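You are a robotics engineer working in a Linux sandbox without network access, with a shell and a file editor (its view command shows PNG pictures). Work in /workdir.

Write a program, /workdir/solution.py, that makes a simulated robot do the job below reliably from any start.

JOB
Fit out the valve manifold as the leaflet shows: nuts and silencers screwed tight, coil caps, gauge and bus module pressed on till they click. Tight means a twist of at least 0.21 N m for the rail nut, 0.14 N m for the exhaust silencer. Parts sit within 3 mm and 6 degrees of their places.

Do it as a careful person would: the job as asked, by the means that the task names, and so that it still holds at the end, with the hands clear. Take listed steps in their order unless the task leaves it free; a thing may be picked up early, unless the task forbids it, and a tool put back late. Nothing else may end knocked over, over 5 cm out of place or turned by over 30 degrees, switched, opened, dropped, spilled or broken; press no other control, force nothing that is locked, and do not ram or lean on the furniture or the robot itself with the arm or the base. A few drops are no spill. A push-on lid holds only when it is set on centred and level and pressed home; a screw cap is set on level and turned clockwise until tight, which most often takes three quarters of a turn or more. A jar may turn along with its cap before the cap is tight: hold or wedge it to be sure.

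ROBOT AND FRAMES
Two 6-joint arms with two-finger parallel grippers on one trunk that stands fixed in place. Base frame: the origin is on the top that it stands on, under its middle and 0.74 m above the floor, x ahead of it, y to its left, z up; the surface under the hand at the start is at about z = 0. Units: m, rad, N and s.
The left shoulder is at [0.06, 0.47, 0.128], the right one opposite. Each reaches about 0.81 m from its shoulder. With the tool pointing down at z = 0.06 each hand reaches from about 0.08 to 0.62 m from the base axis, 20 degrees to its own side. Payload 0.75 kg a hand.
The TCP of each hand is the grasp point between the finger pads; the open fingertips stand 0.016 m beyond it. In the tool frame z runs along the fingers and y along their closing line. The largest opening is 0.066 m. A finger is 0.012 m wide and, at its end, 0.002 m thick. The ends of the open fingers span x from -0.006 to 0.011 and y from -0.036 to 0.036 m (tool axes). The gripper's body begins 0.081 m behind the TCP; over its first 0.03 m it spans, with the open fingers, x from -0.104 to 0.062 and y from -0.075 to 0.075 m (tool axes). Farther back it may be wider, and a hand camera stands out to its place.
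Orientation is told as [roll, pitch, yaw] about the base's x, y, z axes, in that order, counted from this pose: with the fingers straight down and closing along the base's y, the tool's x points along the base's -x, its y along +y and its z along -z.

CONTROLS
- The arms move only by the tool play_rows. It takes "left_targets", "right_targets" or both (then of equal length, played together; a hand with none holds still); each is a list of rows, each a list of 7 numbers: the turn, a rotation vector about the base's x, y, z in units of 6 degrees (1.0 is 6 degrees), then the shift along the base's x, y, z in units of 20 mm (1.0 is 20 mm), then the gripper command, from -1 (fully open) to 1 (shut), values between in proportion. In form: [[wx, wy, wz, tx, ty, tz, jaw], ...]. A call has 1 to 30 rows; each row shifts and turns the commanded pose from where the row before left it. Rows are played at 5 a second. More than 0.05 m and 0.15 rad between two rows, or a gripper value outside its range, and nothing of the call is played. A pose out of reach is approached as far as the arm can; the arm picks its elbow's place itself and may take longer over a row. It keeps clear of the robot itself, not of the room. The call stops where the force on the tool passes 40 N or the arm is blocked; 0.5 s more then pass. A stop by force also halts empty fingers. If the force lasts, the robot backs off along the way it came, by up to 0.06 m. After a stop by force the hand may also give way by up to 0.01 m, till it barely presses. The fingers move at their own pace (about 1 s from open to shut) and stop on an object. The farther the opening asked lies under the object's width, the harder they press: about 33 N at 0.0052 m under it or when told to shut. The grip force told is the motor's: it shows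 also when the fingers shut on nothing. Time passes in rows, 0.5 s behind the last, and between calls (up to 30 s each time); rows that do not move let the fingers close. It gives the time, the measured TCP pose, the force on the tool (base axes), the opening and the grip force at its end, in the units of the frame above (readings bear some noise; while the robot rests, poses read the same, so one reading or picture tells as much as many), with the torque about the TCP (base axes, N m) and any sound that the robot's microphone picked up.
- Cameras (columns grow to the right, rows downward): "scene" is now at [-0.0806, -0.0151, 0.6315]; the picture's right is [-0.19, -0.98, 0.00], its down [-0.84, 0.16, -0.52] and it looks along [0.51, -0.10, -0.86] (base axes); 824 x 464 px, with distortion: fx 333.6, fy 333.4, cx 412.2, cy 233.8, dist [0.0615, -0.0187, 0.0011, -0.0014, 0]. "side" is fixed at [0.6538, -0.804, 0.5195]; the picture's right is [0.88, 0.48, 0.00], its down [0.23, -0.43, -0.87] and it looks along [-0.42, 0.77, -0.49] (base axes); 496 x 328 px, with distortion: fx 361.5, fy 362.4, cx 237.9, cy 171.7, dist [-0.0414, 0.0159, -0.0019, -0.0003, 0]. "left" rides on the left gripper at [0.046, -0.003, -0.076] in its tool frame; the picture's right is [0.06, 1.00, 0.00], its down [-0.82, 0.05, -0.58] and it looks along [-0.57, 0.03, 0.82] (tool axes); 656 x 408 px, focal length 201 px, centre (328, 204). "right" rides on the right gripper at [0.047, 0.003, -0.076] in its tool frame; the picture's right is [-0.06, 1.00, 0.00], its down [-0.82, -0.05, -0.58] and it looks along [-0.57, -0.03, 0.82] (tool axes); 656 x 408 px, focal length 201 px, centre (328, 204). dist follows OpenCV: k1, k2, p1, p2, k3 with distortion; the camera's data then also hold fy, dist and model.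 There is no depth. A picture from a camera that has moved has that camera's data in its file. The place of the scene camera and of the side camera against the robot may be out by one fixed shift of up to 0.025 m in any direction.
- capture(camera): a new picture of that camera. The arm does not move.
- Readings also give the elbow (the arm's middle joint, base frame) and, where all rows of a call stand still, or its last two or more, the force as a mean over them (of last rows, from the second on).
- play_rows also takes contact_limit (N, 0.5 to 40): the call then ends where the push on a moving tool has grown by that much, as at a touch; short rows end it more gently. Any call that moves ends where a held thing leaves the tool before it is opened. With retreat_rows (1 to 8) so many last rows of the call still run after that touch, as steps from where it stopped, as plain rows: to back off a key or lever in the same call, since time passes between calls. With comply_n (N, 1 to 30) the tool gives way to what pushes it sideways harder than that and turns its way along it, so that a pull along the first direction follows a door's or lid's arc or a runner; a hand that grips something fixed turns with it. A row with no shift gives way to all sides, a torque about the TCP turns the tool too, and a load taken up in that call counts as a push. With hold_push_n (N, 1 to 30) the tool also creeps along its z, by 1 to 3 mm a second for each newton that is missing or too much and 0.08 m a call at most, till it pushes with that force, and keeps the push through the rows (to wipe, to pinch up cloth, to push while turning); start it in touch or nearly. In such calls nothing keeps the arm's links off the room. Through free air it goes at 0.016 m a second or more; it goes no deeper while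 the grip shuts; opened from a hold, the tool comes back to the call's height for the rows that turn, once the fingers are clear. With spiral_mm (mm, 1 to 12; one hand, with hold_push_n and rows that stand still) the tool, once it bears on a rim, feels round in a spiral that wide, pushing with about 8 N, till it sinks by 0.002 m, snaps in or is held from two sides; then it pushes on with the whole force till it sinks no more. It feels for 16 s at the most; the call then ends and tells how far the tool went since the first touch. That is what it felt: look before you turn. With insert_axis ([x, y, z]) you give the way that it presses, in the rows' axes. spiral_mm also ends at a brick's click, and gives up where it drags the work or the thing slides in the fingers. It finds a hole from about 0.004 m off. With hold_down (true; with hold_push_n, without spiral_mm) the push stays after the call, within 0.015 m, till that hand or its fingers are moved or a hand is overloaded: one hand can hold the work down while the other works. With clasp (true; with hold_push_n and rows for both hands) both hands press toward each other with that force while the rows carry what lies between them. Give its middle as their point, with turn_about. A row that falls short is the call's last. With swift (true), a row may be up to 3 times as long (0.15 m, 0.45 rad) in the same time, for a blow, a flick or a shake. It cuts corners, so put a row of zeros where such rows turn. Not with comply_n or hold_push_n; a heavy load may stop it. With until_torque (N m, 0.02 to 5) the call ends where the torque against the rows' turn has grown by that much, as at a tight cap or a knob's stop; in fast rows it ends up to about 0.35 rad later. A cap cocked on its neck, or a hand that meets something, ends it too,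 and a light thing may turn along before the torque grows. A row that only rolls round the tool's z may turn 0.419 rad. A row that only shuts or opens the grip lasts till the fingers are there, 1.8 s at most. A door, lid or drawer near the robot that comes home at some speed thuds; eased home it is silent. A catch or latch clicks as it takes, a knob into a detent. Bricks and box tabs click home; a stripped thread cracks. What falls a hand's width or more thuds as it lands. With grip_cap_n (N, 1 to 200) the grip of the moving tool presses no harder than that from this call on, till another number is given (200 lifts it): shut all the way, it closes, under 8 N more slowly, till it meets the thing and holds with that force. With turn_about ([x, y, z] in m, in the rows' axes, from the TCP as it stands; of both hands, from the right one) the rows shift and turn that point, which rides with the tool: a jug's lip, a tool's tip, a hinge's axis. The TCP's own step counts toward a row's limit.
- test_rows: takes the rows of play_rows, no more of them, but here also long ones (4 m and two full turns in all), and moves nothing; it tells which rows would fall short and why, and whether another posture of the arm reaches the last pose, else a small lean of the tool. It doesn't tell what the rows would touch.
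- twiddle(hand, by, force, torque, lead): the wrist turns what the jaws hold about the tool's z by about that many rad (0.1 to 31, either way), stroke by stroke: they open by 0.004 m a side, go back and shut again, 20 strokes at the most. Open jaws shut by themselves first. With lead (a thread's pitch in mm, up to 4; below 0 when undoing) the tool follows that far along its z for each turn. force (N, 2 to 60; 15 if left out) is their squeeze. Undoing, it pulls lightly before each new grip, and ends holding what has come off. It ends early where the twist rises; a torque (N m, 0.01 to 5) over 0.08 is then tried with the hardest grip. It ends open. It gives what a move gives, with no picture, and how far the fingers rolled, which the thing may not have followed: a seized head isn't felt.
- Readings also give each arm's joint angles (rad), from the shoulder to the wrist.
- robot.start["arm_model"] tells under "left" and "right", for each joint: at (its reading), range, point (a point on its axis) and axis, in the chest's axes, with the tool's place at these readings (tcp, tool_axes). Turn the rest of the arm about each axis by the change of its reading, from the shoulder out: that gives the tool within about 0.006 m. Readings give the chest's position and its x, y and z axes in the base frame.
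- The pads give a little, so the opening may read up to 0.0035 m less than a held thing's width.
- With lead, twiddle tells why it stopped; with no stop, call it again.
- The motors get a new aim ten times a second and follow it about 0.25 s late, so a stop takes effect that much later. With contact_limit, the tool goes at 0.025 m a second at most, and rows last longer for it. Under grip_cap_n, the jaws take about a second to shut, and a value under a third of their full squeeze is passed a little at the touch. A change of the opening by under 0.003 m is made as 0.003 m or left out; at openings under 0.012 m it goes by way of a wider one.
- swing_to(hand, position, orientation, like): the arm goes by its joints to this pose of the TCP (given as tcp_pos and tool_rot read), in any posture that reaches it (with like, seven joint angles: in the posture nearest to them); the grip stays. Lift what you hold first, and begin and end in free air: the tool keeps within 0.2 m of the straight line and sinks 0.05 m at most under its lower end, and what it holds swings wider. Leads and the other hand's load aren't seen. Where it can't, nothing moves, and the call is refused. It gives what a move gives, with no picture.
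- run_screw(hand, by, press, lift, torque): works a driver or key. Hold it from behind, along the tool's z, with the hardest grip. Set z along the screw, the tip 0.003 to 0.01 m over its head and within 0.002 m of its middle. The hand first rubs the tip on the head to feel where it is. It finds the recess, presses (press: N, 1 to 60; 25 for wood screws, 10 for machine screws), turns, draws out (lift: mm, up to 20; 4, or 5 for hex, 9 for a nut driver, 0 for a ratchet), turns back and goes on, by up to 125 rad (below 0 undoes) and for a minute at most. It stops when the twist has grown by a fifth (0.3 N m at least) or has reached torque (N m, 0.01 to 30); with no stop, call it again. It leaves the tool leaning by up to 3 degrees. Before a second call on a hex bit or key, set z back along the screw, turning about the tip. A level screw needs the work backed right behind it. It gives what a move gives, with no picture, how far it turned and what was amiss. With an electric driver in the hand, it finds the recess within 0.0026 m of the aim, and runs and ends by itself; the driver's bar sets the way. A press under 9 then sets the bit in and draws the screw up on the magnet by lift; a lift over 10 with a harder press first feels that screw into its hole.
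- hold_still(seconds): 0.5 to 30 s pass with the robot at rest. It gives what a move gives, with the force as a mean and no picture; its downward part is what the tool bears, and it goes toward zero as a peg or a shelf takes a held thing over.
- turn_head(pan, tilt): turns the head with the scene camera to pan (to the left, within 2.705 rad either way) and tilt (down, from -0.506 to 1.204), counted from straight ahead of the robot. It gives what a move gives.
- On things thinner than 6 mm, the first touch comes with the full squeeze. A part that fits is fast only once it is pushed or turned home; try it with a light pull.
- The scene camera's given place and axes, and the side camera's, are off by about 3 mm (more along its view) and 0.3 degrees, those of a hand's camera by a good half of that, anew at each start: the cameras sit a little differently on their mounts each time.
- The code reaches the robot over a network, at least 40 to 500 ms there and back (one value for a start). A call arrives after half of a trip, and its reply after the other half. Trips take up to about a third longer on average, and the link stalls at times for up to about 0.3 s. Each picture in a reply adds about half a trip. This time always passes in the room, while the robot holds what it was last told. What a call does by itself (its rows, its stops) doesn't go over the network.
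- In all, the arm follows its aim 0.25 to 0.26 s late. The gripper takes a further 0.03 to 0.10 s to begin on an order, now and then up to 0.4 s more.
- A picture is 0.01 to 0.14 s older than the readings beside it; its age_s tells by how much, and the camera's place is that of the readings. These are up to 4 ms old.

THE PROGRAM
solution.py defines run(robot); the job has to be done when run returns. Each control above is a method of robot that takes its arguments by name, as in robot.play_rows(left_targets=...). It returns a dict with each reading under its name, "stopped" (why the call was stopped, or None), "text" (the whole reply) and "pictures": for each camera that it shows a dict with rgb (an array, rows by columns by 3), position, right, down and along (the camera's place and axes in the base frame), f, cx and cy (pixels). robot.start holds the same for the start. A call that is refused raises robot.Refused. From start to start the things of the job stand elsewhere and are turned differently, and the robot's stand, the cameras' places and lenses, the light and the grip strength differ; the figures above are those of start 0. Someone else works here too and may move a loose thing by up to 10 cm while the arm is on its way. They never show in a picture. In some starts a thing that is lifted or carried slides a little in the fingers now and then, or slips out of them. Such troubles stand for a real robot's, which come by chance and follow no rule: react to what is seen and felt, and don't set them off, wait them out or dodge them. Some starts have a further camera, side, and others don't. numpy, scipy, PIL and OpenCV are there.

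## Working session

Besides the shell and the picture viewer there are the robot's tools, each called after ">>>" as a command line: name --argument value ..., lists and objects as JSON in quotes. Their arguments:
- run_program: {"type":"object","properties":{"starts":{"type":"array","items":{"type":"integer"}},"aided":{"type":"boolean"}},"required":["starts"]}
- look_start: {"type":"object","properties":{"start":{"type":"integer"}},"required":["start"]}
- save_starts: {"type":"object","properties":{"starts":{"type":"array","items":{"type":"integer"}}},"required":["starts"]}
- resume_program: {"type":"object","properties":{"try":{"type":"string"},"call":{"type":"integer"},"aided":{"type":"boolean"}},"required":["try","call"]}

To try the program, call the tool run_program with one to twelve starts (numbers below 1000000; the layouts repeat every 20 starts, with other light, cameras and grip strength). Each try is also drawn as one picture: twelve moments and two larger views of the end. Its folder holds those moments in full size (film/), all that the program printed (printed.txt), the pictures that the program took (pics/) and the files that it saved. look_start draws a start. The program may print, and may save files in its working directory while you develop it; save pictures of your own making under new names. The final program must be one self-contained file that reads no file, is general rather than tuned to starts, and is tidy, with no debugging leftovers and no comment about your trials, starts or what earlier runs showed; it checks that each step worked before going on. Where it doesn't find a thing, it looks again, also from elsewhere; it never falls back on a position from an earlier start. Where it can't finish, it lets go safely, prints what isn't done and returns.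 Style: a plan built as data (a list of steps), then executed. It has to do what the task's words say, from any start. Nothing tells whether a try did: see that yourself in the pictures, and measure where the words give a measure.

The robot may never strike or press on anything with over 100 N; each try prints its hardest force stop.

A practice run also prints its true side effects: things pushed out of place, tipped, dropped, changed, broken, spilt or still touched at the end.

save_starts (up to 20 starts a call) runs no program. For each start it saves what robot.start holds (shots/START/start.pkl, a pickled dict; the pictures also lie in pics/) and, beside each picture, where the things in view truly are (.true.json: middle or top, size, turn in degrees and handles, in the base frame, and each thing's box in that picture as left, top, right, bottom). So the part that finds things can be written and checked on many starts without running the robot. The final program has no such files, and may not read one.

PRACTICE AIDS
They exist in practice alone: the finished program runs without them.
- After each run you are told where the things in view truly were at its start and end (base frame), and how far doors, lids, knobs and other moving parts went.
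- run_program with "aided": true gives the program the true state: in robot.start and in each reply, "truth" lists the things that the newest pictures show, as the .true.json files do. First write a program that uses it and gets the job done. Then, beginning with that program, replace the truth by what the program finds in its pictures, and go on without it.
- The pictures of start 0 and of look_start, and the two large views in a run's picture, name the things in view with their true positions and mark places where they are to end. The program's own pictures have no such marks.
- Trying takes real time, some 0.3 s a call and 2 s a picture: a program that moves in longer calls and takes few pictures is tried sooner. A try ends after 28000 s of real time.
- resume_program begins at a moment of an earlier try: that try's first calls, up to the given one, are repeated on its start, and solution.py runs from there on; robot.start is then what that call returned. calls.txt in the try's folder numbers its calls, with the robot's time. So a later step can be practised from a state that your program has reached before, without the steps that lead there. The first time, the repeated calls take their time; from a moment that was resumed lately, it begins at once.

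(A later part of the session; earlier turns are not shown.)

```bash
cd /workdir && wc -l src/*.py && ls dev runs | head -120
```

```text
   104 src/a_geometry.py
   149 src/b_solids.py
   183 src/c_shapes.py
   353 src/d_vision.py
   320 src/e_arm.py
   115 src/f_search.py
   230 src/g_bench.py
   185 src/h_grasp.py
   265 src/i_handling.py
   185 src/j_fitting.py
    71 src/k_plan.py
  2160 total
dev:
ba.py
crops.py
e1.py
e2.py
e3.py
ed.py
ev1.py
ev2.py
ex0.py
ex1.py
ex2.py
ex3.py
ex4.py
ex5.py
ex6.py
exlib.py
g.sh
geo.py
kin.py
lg.sh
lint.py
ml0.pkl
ml1.pkl
ml10.pkl
ml11.pkl
ml12.pkl
ml13.pkl
ml14.pkl
ml15.pkl
ml16.pkl
ml17.pkl
ml18.pkl
ml19.pkl
ml2.pkl
ml3.pkl
ml4.pkl
ml5.pkl
ml6.pkl
ml7.pkl
ml8.pkl
ml9.pkl
mv.py
near.pkl
nearR.pkl
o1
o2
pal.pkl
pal.py
show.py
sol.py
st.sh
t1.pkl
t1.py
t10.py
t11.py
t12.py
t13.py
t14.py
t15.py
t16.py
t17.py
t18.py
t19.py
t2.py
t20.py
t21.py
t22.py
t23.py
t24.py
t25.py
t26.py
t27.py
t28.py
t29.py
t3.pkl
t3.py
t30.py
t31.py
t32.py
t33.py
t34.py
t35.py
t36.py
t37.py
t38.py
t39.py
t4.py
t40.py
t41.py
t42.py
t43.py
t44.py
t45.py
t5.py
t6.py
t7.py
t8.py
t9.py
tones.pkl
trace.py
vt.py
x13.py
x14.py

runs:
002_start9
003_start0
004_start0
004_start10
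004_start19
004_start9
005_start2
005_start22
006_start0
006_start21
006_start23
007_start12
007_start31
007_start5
```

```bash
cd /workdir && cat src/a_geometry.py src/c_shapes.py src/e_arm.py
```

```text
"""Fits out the valve manifold as its leaflet shows.

The arms' readings are too coarse for the fits, so the hand cameras guide every grasp and every
insertion: models of the manifold and the parts are matched to the edges in each picture.
PLAN, at the end, lists the steps; run() carries them out and checks each before the next.
"""
import os; os.environ["OMP_NUM_THREADS"] = os.environ["OPENBLAS_NUM_THREADS"] = "1"  # DEV
import itertools
from collections import Counter
from dataclasses import dataclass, replace
from functools import cached_property

import cv2
import numpy as np
from scipy.spatial import ConvexHull

cv2.setNumThreads(1)

# ------------------------------------------------------------------------------------ geometry

MM = 1e-3
DEG = np.pi / 180
UP = np.array([0.0, 0.0, 1.0])
DOWNWARD = np.diag([-1.0, 1.0, -1.0])
norm = np.linalg.norm


def unit(v):
    return v / np.maximum(norm(v, axis=-1, keepdims=True), 1e-12)


def rot(vector):
    return cv2.Rodrigues(np.array(vector, float))[0]


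def rotvec(R):
    axis = np.array([R[2, 1] - R[1, 2], R[0, 2] - R[2, 0], R[1, 0] - R[0, 1]]) / 2
    cosine = (np.trace(R[:3, :3]) - 1) / 2
    if cosine < -0.99:
        return cv2.Rodrigues(np.array(R[:3, :3]))[0].ravel()
    return unit(axis) * np.arctan2(norm(axis), cosine)


def rot_x(a):
    return rot([a, 0, 0])


def rot_y(a):
    return rot([0, a, 0])


def rot_z(a):
    return rot([0, 0, a])


def rot_between(a, b):
    """The least turn that takes direction a to direction b."""
    axis = np.cross(a, b)
    return rot(unit(axis) * np.arctan2(norm(axis), np.dot(a, b)))


def pose(R=np.eye(3), p=(0, 0, 0)):
    T = np.eye(4)
    T[:3, :3], T[:3, 3] = R, p
    return T


def shift(x=0.0, y=0.0, z=0.0):
    return pose(p=(x, y, z))


def inverse(T):
    return pose(T[:3, :3].T, -T[:3, :3].T @ T[:3, 3])


def apply(T, points):
    return np.asarray(points) @ T[:3, :3].T + T[:3, 3]


def nudge(twist, centre):
    """The motion that turns by twist[:3] about centre and shifts by twist[3:]."""
    R = rot(twist[:3])
    return pose(R, centre - R @ centre + twist[3:])


def twist_between(A, B):
    """The twist about A's origin that takes pose A to pose B."""
    return np.r_[rotvec(B[:3, :3] @ A[:3, :3].T), B[:3, 3] - A[:3, 3]]


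def blend(A, B, share):
    return nudge(share * twist_between(A, B), A[:3, 3]) @ A


def heading(T):
    return np.arctan2(T[1, 0] - T[0, 1], T[0, 0] + T[1, 1])


def lean(T):
    return np.arccos(np.clip(T[2, 2], -1, 1))


def wrap(angle, period=2 * np.pi):
    return (angle + period / 2) % period - period / 2


# -------------------------------------------------------------------------------------- shapes

# The manifold's frame: x runs from station 1 to station 6, y to the back, z up from the table.
STATIONS = [(34 * k - 85, -24) for k in range(6)]
STUDS = [(-122, -37), (122, -37)]
PORTS = [(-22, 38), (45, 38), (110, 38)]
CONNECTOR = (-100, 38)
RACK_HOLES = [(227.3, 61.5), (287.2, 61.5), (355, 61.5)]
DECK, RACK_TOP = 28, 14


def manifold_shape():
    def above(low, high):
        return DECK + low, DECK + high

    solids = [block(both(145), (-72, 74), (8, DECK), "metal", spacing=4),
              block(both(163.3), (-72, 74), (0, 8), "slate", cut=3, tracked=0),
              block(both(16.8, CONNECTOR[0]), both(6.8, CONNECTOR[1]), above(0, 7.7), "black")]
    for x, y in STATIONS:
        solids += [block(both(9.2, x), both(24.65, y), above(0, 0.4), "black", cut=1.2, spacing=2.5),
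                   block(both(2.5, x), both(15, y), above(0, 5), "metal", tracked=0),
                   block(both(6, x), (-83, -72), (12, 24), "brass", tracked=0)]
    for at in STUDS:
        solids += [drum(6, above(0, 31.5), "metal", at, sides=6, tracked=0),
                   drum(4, above(31.5, 58), "metal", at, sides=8, tracked=0)]
    solids += [drum(5.3, above(0, 0.05), "black", at, sides=16) for at in PORTS]
    return Shape(*solids)


def leaflet_shape():
    """The leaflet on its stand, with its two darkest pictures; the origin is mid lower edge."""
    def slab(outline, colour, depths):
        corners = np.array([(*xy, depth) for xy in outline for depth in depths])
        return Solid(corners @ rot_x(60 * DEG).T, colour, spacing=6)

    return Shape(slab(itertools.product(both(211), (0, 302)), "white", (-3, 0)),
                 slab(itertools.product((58, 197), (15, 81)), "slate", (0, 0.2)),
                 slab([(-94, 41), (25, 12), (46, 50), (-70, 74)], "slate", (0, 0.2)),
                 Solid([(x, *yz) for x in both(205) for yz in ((6, 0), (153, 255), (200, 0))],
                       "white", tracked=0))


MANIFOLD, LEAFLET = manifold_shape(), leaflet_shape()
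RACK = Shape(block((200.3, 386), (38.5, 84.4), (0, RACK_TOP), "slate", cut=2, spacing=3),
             *(drum(5.8, (RACK_TOP, RACK_TOP + 0.05), "black", at, sides=12) for at in RACK_HOLES))
TRUNK = Shape(drum(52, (0, 35), "slate", sides=12), drum(34, (35, 95), "slate", sides=12),
              Solid([(x - z / 4, y, z) for x in both(17, 16) for y in both(17) for z in (95, 500)],
                    "slate"),
              *(solid for y in (-470, 470) for solid in (
                  drum(104, (0, 22), "black", (60, y), sides=8),
                  drum(68, (22, 85), "black", (60, y), sides=8),
                  block((-142, 0), both(52, y), (0, 50), "black"))))
WALLS = Shape(block((-800, -690), (-400, 570), (0, 800), "white", tracked=0),
              block((-800, 800), (470, 570), (0, 800), "white", tracked=0))
# The arm's links, each with z along it from its own joint; the hand's is in the tool frame.
LINKS = [Shape(block(both(35), both(55), (-45, 80), "black"),
               block(both(20), both(22), (80, 270), "black"),
               block((-28, 85), both(55), (262, 330), "black")),
         Shape(block(both(28), both(55), (-25, 70), "black"),
               block(both(32), both(32), (70, 330), "black")),
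         Shape(block((-40, 72), both(75), (-125, -79), "black"),
               block((-45, 60), both(36), (-215, -125), "black"))]


def finger_shape(side):
    """One finger in the tool frame, with the gripper shut."""
    def piece(*levels):
        return Solid([(x, side * y, z) for z, xs, ys in levels for x in xs for y in ys], "black",
                     tracked=0)

    return Shape(piece((16.5, (-5, 6.2), (0, 1.5)), (-44, (-28, 18.5), (5.8, 26.2))),
                 piece((-38, (-25, 17), (5.3, 24)), (-44, (-29, 23), (6, 26.5)),
                       (-49, (-31, 25.3), (6.5, 26.5)), (-55, (-29, 23.6), (7, 26.5)),
                       (-59, (-22, 18), (7, 26.5))),
                 piece((-58, (-21, 17.3), (7, 26.5)), (-81, (-21, 17.3), (7, 26.5))))


FINGERS = {side: finger_shape(side) for side in (-1, 1)}


def fingers(tool, opening):
    return [(shape, tool @ shift(y=side * opening / 2)) for side, shape in FINGERS.items()]


def hand_points():
    """Points all over the gripper, the side of the jaw that each moves with, and its margin."""
    points = []
    for z in (16.5, 11, 5, -2, -10, -20, -32, -44, -60):
        share = min((16.5 - z) / 60.5, 1)
        xs = np.linspace(-4.5 - 25 * share, 6 + 15 * share, 3 + int(3.9 * share))
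        points += [(x, side * y, z, side, 4 * share) for x in xs for side in (-1, 1)
                   for y in (5.8 * share, 1.8 + 23 * share)]
    points += [(x, y, -81, 0, 10) for x in np.linspace(-104, 62, 8) for y in np.linspace(-75, 75, 7)]
    points += [(x, y, z, 0, 10) for z in (-115, -160) for x in (-104, -20, 70) for y in (-75, 0, 75)]
    points = np.array(points, float)
    return points[:, :3] * MM, np.outer(points[:, 3], [0, 0.5, 0]), points[:, 4] * MM


HAND_POINTS, HAND_SIDES, HAND_MARGINS = hand_points()


@dataclass(eq=False)
class Kind:
    """A kind of part; its frame stands on the middle of its underside.

    folds is how often a full turn about z brings it onto itself, and 24 stands for round.
    grips lists where the pads may go, as (place, closing axis, width, dislike), in mm.
    falls lists the turns about x and y, in degrees, in which it can lie when it isn't upright.
    stem is the length of a stem that keeps it from standing anywhere but in a hole.
    """
    name: str
    count: int
    colour: str
    shape: Shape
    folds: int
    grips: list
    falls: tuple
    stem: float = 0.0

    @cached_property
    def rests(self):
        """Its poses on a level top, upright first, with its main colour over the origin."""
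        main = next(s.middle for s in self.shape.solids if s.colour == COLOUR[self.colour])
        turns = [rot_x(a * DEG) @ rot_y(b * DEG) for a, b in ((0, 0), *self.falls)]
        return [pose(R, [*-(R @ main)[:2], -(self.shape.corners @ R[2]).min()])
                for R in turns]

    def twins(self, T):
        return np.array([T @ pose(rot_z(2 * np.pi * k / self.folds)) for k in range(self.folds)])


ROUND = 24
ANY_FACE = ((0, 90), (0, -90), (90, 0), (-90, 0), (0, 180))


def valve_kind(colour, count):
    shape = Shape(block(both(10), (-26, 4), (0, 33.8), colour),
                  block(both(10), (4, 26), (0, 8.8), colour),
                  block(both(10), (4, 25.9), (8.8, 29.9), "white"),
                  block(both(4.2), both(4.2, 15), (29.9, 38), "brass"))
    grips = [((0, 0, 21), "x", 20, 0), ((0, -13, 21), "x", 20, 0.3), ((0, 13, 20), "x", 20, 0.4),
             ((0, 0, 19), "y", 52, 0.8)]
    return Kind(f"{colour} valve", count, colour, shape, 1, grips, ANY_FACE)


BLUE_VALVE, GREEN_VALVE = valve_kind("blue", 3), valve_kind("green", 2)
PLATE = Kind("blanking plate", 1, "red",
             Shape(block(both(10), both(26), (0, 8.8), "red"),
                   block(both(9.9), (-24, -2.5), (8.8, 34), "red")),
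             1, [((0, -11, 21), "x", 20, 0), ((0, -13, 23), "y", 21.5, 0.8)], ANY_FACE)
RAIL = Kind("clamp rail", 1, "metal",
            Shape(block(both(134), both(9), (0, 11.8), "metal", spacing=3),
                  *(drum(4.6, (11.8, 11.85), "black", (x, 0), sides=12) for x in both(122))),
            2, [((x, 0, 10.5), "y", 18, abs(x) / 50) for x in (0, -25, 25, -50, 50)], ((90, 0),))
NUT = Kind("rail nut", 2, "red",
           Shape(drum(13.9, (5.2, 16), "red"), drum(4.1, (16, 16.05), "maroon", sides=12),
                 drum(8.5, (0.05, 5.2), "red", sides=12, tracked=0),
                 drum(4.1, (0, 0.05), "maroon", sides=12)),
           ROUND, [((0, 0, 11.5), "any", 28, 0)], ((0, 90), (0, 180)))
SILENCER = Kind("exhaust silencer", 2, "brass",
                Shape(drum(4.5, (0, 9), "brass", sides=12, tracked=0),
                      drum(11.7, (9, 21), "brass", sides=12, tracked=0.3),
                      drum(10.6, (21, 45), "brass", top=9.57), drum(9.55, (45, 47), "brass", top=8)),
                ROUND, [((0, 0, 31), "any", 20.5, 0)], ((0, 92),), 9 * MM)
BUS_MODULE = Kind("bus module", 1, "yellow",
                  Shape(block(both(27.05), both(20.2), (0, 36.1), "yellow", cut=1.5),
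                        *(solid for x in both(14.55) for solid in (
                            drum(6.2, (36.1, 44.4), "yellow", (x, 0), sides=12, tracked=0),
                            drum(6.2, (44.4, 44.45), "metal", (x, 0), sides=12),
                            drum(4.1, (44.4, 44.55), "black", (x, 0), sides=12)))),
                  2, [((0, 0, 21), "y", 40, 0), ((0, 0, 21), "x", 54, 0.4)], ANY_FACE[::2])
GAUGE = Kind("gauge", 1, "black",
             Shape(drum(4.5, (0, 10), "brass", sides=12, tracked=0),
                   drum(9.5, (10, 19.8), "brass", sides=12, tracked=0),
                   drum(20.5, (19.8, 37), "black"), drum(18.55, (37, 37.5), "white")),
             ROUND, [((0, 0, 28), "any", 41, 0)], ((0, 51), (0, 90), (0, 180)), 10 * MM)
CAP = Kind("coil cap", 5, "black",
           Shape(block(both(9), both(9), (0, 24.6), "black"),
                 drum(2.9, (24.6, 25.1), "yellow", sides=12)),
           4, [((0, 0, 15), axis, 18, 0) for axis in "xy"], ((0, 90), (0, 180)))
KINDS = [BUS_MODULE, BLUE_VALVE, GREEN_VALVE, PLATE, NUT, SILENCER, CAP, RAIL, GAUGE]


# ---------------------------------------------------------------------------------------- arms

SHOULDERS = {"left": np.array([0.06, 0.47, 0.128]), "right": np.array([0.06, -0.47, 0.128])}
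UPPER_ARM, FOREARM, HAND, BEND = 0.30585, 0.30002, 0.1997, 0.19596
WIDEST, FINGERTIP = 0.066, 0.0165


class Trouble(Exception):
    """Something didn't work out; the text says what."""


def forward(shoulder, q):
    """The tool's pose at the joint angles q."""
    swivel = rot_z(q[0])
    upper, fore = q[1] + BEND, q[1] + q[2]
    wrist = [UPPER_ARM * np.sin(upper) + FOREARM * np.sin(fore), 0,
             UPPER_ARM * np.cos(upper) + FOREARM * np.cos(fore)]
    R = swivel @ rot_y(fore) @ rot_z(q[3]) @ rot_y(q[4]) @ rot_z(q[5])
    return pose(R, shoulder + swivel @ wrist + HAND * R[:, 2])


def backward(shoulder, T):
    """The joint angles for a tool pose, or for an array of them; too far a pose gets a straight arm."""
    wrist = T[..., :3, 3] - HAND * T[..., :3, 2] - shoulder
    x, y, z = np.moveaxis(wrist, -1, 0)
    cosine = (x * x + y * y + z * z - UPPER_ARM ** 2 - FOREARM ** 2) / (2 * UPPER_ARM * FOREARM)
    elbow, swivel = np.arccos(np.clip(cosine, -1, 1)), np.arctan2(y, x)
    upper = (np.arctan2(np.hypot(x, y), z)
             - np.arctan2(FOREARM * np.sin(elbow), UPPER_ARM + FOREARM * np.cos(elbow)))
    c1, s1, c2, s2 = (f(a)[..., None] for a in (swivel, upper + elbow) for f in (np.cos, np.sin))
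    out, aside = c1 * T[..., 0, :3] + s1 * T[..., 1, :3], c1 * T[..., 1, :3] - s1 * T[..., 0, :3]
    under, ahead = c2 * out - s2 * T[..., 2, :3], s2 * out + c2 * T[..., 2, :3]
    return np.stack([swivel, upper - BEND, elbow + BEND, np.arctan2(aside[..., 2], under[..., 2]),
                     np.arccos(np.clip(ahead[..., 2], -1, 1)),
                     np.arctan2(ahead[..., 1], -ahead[..., 0])], -1)


def straight(A, B, step=0.03):
    """Poses from A to B in a line, a row apart."""
    twist = twist_between(A, B)
    count = int(max(norm(twist[3:]) / step, norm(twist[:3]) / 0.12)) + 1
    return [blend(A, B, (k + 1) / count) for k in range(count)]


class Arm:
    """One arm. Its methods take and give true tool poses, not those that the motors report.

    errors holds what makes the two differ: the joints' offsets, the tilt and shift of the
    mounting, the links' bending, and the tilt and shift of the hand's camera.
    """

    ERROR_SPREADS = np.repeat([0.02, 0.06, 0.025, 0.04, 0.005, 0.002, 0.008, 0.003, 0.0015],
                              [3, 1, 1, 1, 3, 3, 4, 3, 3])
    STIFFNESS = np.array([43, 265, 227, 10.4, 37, 10.4])
    FRICTION = np.array([2.7, 7.5, 5.1, 3.3, 4.5, 3.8]) * 1e-3

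    def __init__(self, robot, name):
        self.robot, self.name, self.shoulder = robot, name, SHOULDERS[name]
        self.errors = np.zeros(len(self.ERROR_SPREADS))
        self.clicks, self.bloom = 0, BLOOM
        self.read(robot.start)
        self.nominal_mount = inverse(self.reading) @ camera_pose(robot.start["pictures"][name])
        self.drag = np.zeros(6)
        self.aim = self.aim_for(self.joints)
        self.jaw = WIDEST
        self.load, self.hold, self.dropped = None, None, None
        self.elbow_room = 0.09

    def read(self, reply):
        roll, pitch, yaw = reply[f"{self.name}_tool_rot"]
        self.reading = pose(rot_z(yaw) @ rot_y(pitch) @ rot_x(roll) @ DOWNWARD,
                            reply[f"{self.name}_tcp_pos"])
        self.joints = backward(self.shoulder, self.reading)
        self.opening = reply[f"{self.name}_opening"]
        self.force = np.array(reply[f"{self.name}_contact_force"])
        self.twist = reply[f"{self.name}_ft_torque"][2]
        heard = str(reply.get("heard"))
        self.clicks += heard.count("snap") + heard.count("click") - heard.count("pop")
        self.reply = reply

    @staticmethod
    def offsets(q, errors):
        upper, fore, hand = np.sin([q[1] + BEND, q[1] + q[2], q[1] + q[2] + q[4]])
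        return errors[:6] + [0, errors[12] * upper + errors[13] * fore, errors[14] * fore,
                             0, errors[15] * hand, 0]

    def tool_at(self, q, errors):
        return (nudge(errors[6:12], self.shoulder)
                @ forward(self.shoulder, q + self.offsets(q, errors)))

    def mount_at(self, errors):
        return self.nominal_mount @ nudge(errors[16:], np.zeros(3))

    @property
    def tool(self):
        return self.tool_at(self.joints, self.errors)

    @property
    def mount(self):
        return self.mount_at(self.errors)

    def body(self):
        """The arm's shapes with their poses."""
        q = self.joints + self.errors[:6]
        upper = pose(rot_z(q[0]) @ rot_y(q[1]), self.shoulder)
        fore = upper @ pose(rot_y(q[2]), UPPER_ARM * rot_y(BEND)[:, 2])
        return list(zip(LINKS, (upper, fore, self.tool))) + fingers(self.tool, self.opening)

    def joints_for(self, T):
        q = backward(self.shoulder, inverse(nudge(self.errors[6:12], self.shoulder)) @ T)
        return q - self.offsets(q - self.errors[:6], self.errors)

    def aim_for(self, q, push=0.0):
        """Where to aim so that the joints get to q against weight and friction, and push down.

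        drag tells for each joint which way it is turning; push is in newtons.
        """
        upper, fore, hand = np.sin([q[1] + BEND, q[1] + q[2], q[1] + q[2] + q[4]])
        weight = 1e-3 * np.array([0, 27.7 * upper + 28.2 * fore + 4.7 * hand - 7,
                                  26.5 * fore + 3 * hand - 15.7,
                                  -12 * np.sin(q[3]) * np.sin(q[4]), 5.3 * hand, 0])
        lead = self.drag * (self.FRICTION + 0.36 * np.abs(weight)) - 0.64 * weight
        if push:
            *heights, here = (forward(self.shoulder, q + step)[2, 3] for step in 1e-4 * np.eye(7, 6))
            lead += push * (here - np.array(heights)) / 1e-4 / self.STIFFNESS
        return forward(self.shoulder, q + lead)

    def row(self, twist=np.zeros(6)):
        return [*(twist / np.repeat([6 * DEG, 0.02], 3)).tolist(), float(1 - 2 * self.jaw / WIDEST)]

    def rows_to(self, aim):
        twist, self.aim = twist_between(self.aim, aim), aim
        count = int(max(norm(twist[:3]) / 0.148, norm(twist[3:]) / 0.049)) + 1
        return [self.row(twist / count)] * count

    def outcome(self, reply):
        """Takes in the reply to a move; tells whether the move ran to its end."""
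        self.read(reply)
        trace(self)  # DEV
        short = "out of reach" in reply["text"]
        if short or "is now the measured one" in reply["text"]:
            self.aim = self.reading
        if self.load and ("left the tool" in reply["text"] or self.opening < 6 * MM):
            self.load, self.dropped = None, self.load
            raise Trouble(f"the {self.dropped.kind.name} slipped out of the fingers")
        return not (short or reply["stopped"])

    def play(self, rows, **options):
        key = f"{self.name}_targets"
        return all(self.outcome(self.robot.play_rows(**{key: rows[first:first + 30]}, **options))
                   for first in range(0, len(rows), 30))

    def swing(self, aim):
        """Sets the aim outright, which also rids it of any drift; it has to be close by."""
        R = aim[:3, :3] @ DOWNWARD
        angles = np.arctan2([R[2, 1], -R[2, 0], R[1, 0]], [R[2, 2], norm(R[:2, 0]), R[0, 0]])
        try:
            reply = self.robot.swing_to(hand=self.name, position=aim[:3, 3].tolist(),
                                        orientation=angles.tolist(),
                                        like=list(self.reply[f"{self.name}_joint angles"]))
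        except self.robot.Refused:
            return self.play(self.rows_to(aim) + [self.row()] * 3)
        self.aim = aim
        return self.outcome(reply)

    def follow(self, path, free=True, push=0.0):
        """Moves along a path of poses, which ends either in free air or against something."""
        aims, course = [], self.joints
        for q in map(self.joints_for, path):
            self.drag, course = np.clip(0.3 * self.drag + (q - course) / 2e-3, -1, 1), q
            aims.append(self.aim_for(q, push))
        rows = [row for aim in aims[:len(aims) - free] for row in self.rows_to(aim)]
        return self.play(rows) and self.swing(aims[-1]) if free else self.play(rows + [self.row()])

    def move(self, T, step=0.03, **options):
        return self.follow(straight(self.tool, T, step), **options)

    def settle(self, T, within, tries=3):
        """Moves to a pose till the tool is that near to it; tells whether it got there."""
        for left in range(tries, -1, -1):
            miss = twist_between(self.tool, T)
            if max(norm(miss[3:5]), abs(miss[5]) / 2, norm(miss[:3]) * 0.04) < within:
                return True
            if not left or not self.move(T, 0.01):
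                return False

    def strain(self, T):
        """How awkward a tool pose, or each of an array, is for the arm; over 1 is out of bounds."""
        swivel, shoulder, elbow, _, wrist, roll = np.moveaxis(backward(self.shoulder, T), -1, 0)
        outward = -np.sin(swivel) * np.sign(self.shoulder[1])
        radius = norm(T[..., :2, 3] - HAND * T[..., :2, 2] - self.shoulder[:2], axis=-1)
        nearness = [(1.15 - elbow) / 0.3, (0.25 - radius) / 0.06, (wrist - 1.95) / 0.17,
                    (0.6 - wrist) / 0.3, (np.abs(roll) - 2.6) / 0.22,
                    1 + (-0.3 * np.sin(shoulder) * outward - self.elbow_room) / 0.04,
                    (np.abs(swivel) - 1.9) / 0.4]
        return np.maximum(np.max(nearness, axis=0), 0)

    def eased(self, T, pivot=0.0):
        """The pose, leant about a point on its axis as far as it takes to reach it well."""
        axis, centre = unit(np.cross(UP, T[:3, 3] - self.shoulder)), apply(T, UP * pivot)
        angles = np.arange(-50, 51, 2) * DEG
        poses = np.array([nudge(np.r_[axis * a, 0, 0, 0], centre) @ T for a in angles])
        return poses[np.argmin(np.maximum(self.strain(poses), 0.9) + 0.3 * np.abs(angles))]

    def viewpoint(self, target, distance, roll, tilt=(0, 0)):
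        """A tool pose from which the camera sees a target clear of the fingers."""
        swivel = np.arctan2(*(target - self.shoulder)[1::-1])
        R = rot_z(swivel) @ rot([tilt[1], -tilt[0], 0]) @ DOWNWARD @ rot_z(roll)
        return pose(R, target - R @ (distance * rot_y(-14 * DEG)[:, 2] + self.mount[:3, 3]))

    def sweep(self, A, B, inset=0.0):
        """Poses from A to B with every joint turning evenly, drawn in by inset, and not dipping."""
        a, b = backward(self.shoulder, A), backward(self.shoulder, B)
        path = [A]
        for share in np.linspace(0, 1, 161):
            T = forward(self.shoulder, a + share * (b - a))
            T[:2, 3] -= inset * np.sin(np.pi * share) * unit(T[:2, 3] - self.shoulder[:2])
            T[2, 3] = max(T[2, 3], min(A[2, 3], B[2, 3]))
            twist = twist_between(path[-1], T)
            if norm(twist[:3]) > 0.115 or norm(twist[3:]) > 0.036:
                path.append(T)
        return path[1:] + [B]

    def route(self, start, goal, height, inset=0.0):
        """A path that rises to a height, crosses over and comes down."""
        over = [T if T[2, 3] >= height else self.eased(shift(z=height - T[2, 3]) @ T)
                for T in (start, goal)]
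        return straight(start, over[0]) + self.sweep(*over, inset) + straight(over[1], goal)

    def roll(self, angle, step=0.4, **options):
        """Rolls the tool about its own axis."""
        count, twist = int(abs(angle) / step) + 1, np.r_[self.aim[:3, 2] * angle, 0, 0, 0]
        self.aim = nudge(twist, self.aim[:3, 3]) @ self.aim
        self.drag[5] = np.sign(angle)
        return self.play([self.row(twist / count)] * count, **options)

    def relax(self):
        """Takes all push off the tool where it is."""
        self.drag[:] = 0
        self.swing(self.aim_for(self.joints))

    def set_jaw(self, opening):
        if abs(min(opening, WIDEST) - self.jaw) > MM:
            self.jaw = min(opening, WIDEST)
            self.play([self.row()])

    def picture(self, placed):
        data = self.robot.capture(camera=self.name)["pictures"][self.name]
        own = fingers(inverse(self.mount), self.opening)
        return Picture(data, self.tool @ self.mount, own, placed, self.bloom)


class Calibration:
    """Fits the arms' errors and the manifold's place to the views that the hands had of it."""

    PLACE_FREEDOM = np.diag([0, 0, 0.3 * DEG, 0.012, 0.012, 0.002])[:, 2:]
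    SCATTER = np.diag([0.05 * DEG] * 3 + [0.2 * MM] * 3) ** 2

    def __init__(self, arms, rough):
        self.arms, self.rough, self.manifold = arms, rough, rough
        self.size = len(Arm.ERROR_SPREADS)
        self.state = np.zeros(2 * self.size + self.PLACE_FREEDOM.shape[1])
        self.covariance = np.eye(len(self.state))
        self.views = []

    def slots(self, arm):
        first = self.arms.index(arm) * self.size
        return np.r_[first:first + self.size, 2 * self.size:len(self.state)]

    def place(self, values):
        return nudge(self.PLACE_FREEDOM @ values, self.rough[:3, 3]) @ self.rough

    def expected(self, arm, q, values):
        """The pose against the manifold of a frame that rides with the camera, near the TCP."""
        errors = values[:self.size] * Arm.ERROR_SPREADS
        return (inverse(self.place(values[self.size:])) @ arm.tool_at(q, errors)
                @ arm.mount_at(errors) @ inverse(arm.nominal_mount))

    def linearised(self, arm, q):
        values = self.state[self.slots(arm)]
        T = self.expected(arm, q, values)
        slopes = [twist_between(T, self.expected(arm, q, values + step)) / 1e-3
                  for step in np.eye(len(values)) * 1e-3]
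        return values, T, np.array(slopes).T

    def freedom(self, arm):
        """The twists about the TCP by which the arm's camera is now in doubt."""
        slopes = np.kron(np.eye(2), self.manifold[:3, :3]) @ self.linearised(arm, arm.joints)[2]
        covariance = self.covariance[np.ix_(self.slots(arm), self.slots(arm))]
        return np.linalg.cholesky(4 * slopes @ covariance @ slopes.T + 12 * self.SCATTER)

    def add(self, arm, camera, doubt):
        """Takes in that the arm's camera was seen to be at a pose, with a covariance."""
        turn = np.kron(np.eye(2), self.manifold[:3, :3])
        seen = inverse(self.manifold) @ camera @ inverse(arm.nominal_mount)
        weight = np.linalg.inv(2 * turn.T @ doubt @ turn + self.SCATTER)
        self.views.append([arm, arm.joints, seen, weight, self.linearised(arm, arm.joints)])
        for _ in range(3):
            self.refit()
        self.manifold = self.place(self.state[2 * self.size:])
        for each in self.arms:
            each.errors = self.state[self.slots(each)][:self.size] * Arm.ERROR_SPREADS

    def refit(self):
        information, gradient = np.eye(len(self.state)), -self.state
        for view in self.views:
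            arm, q, seen, weight, (values, _, _) = view
            slots = self.slots(arm)
            if norm(self.state[slots] - values) > 0.5:
                view[-1] = self.linearised(arm, q)
            values, expected, slopes = view[-1]
            miss = twist_between(expected, seen) - slopes @ (self.state[slots] - values)
            if view is not self.views[-1]:
                weight = weight / (1 + miss @ weight @ miss / 25)
            information[np.ix_(slots, slots)] += slopes.T @ weight @ slopes
            gradient[slots] += slopes.T @ weight @ miss
        self.covariance = np.linalg.inv(information)
        self.state = self.state + self.covariance @ gradient
```

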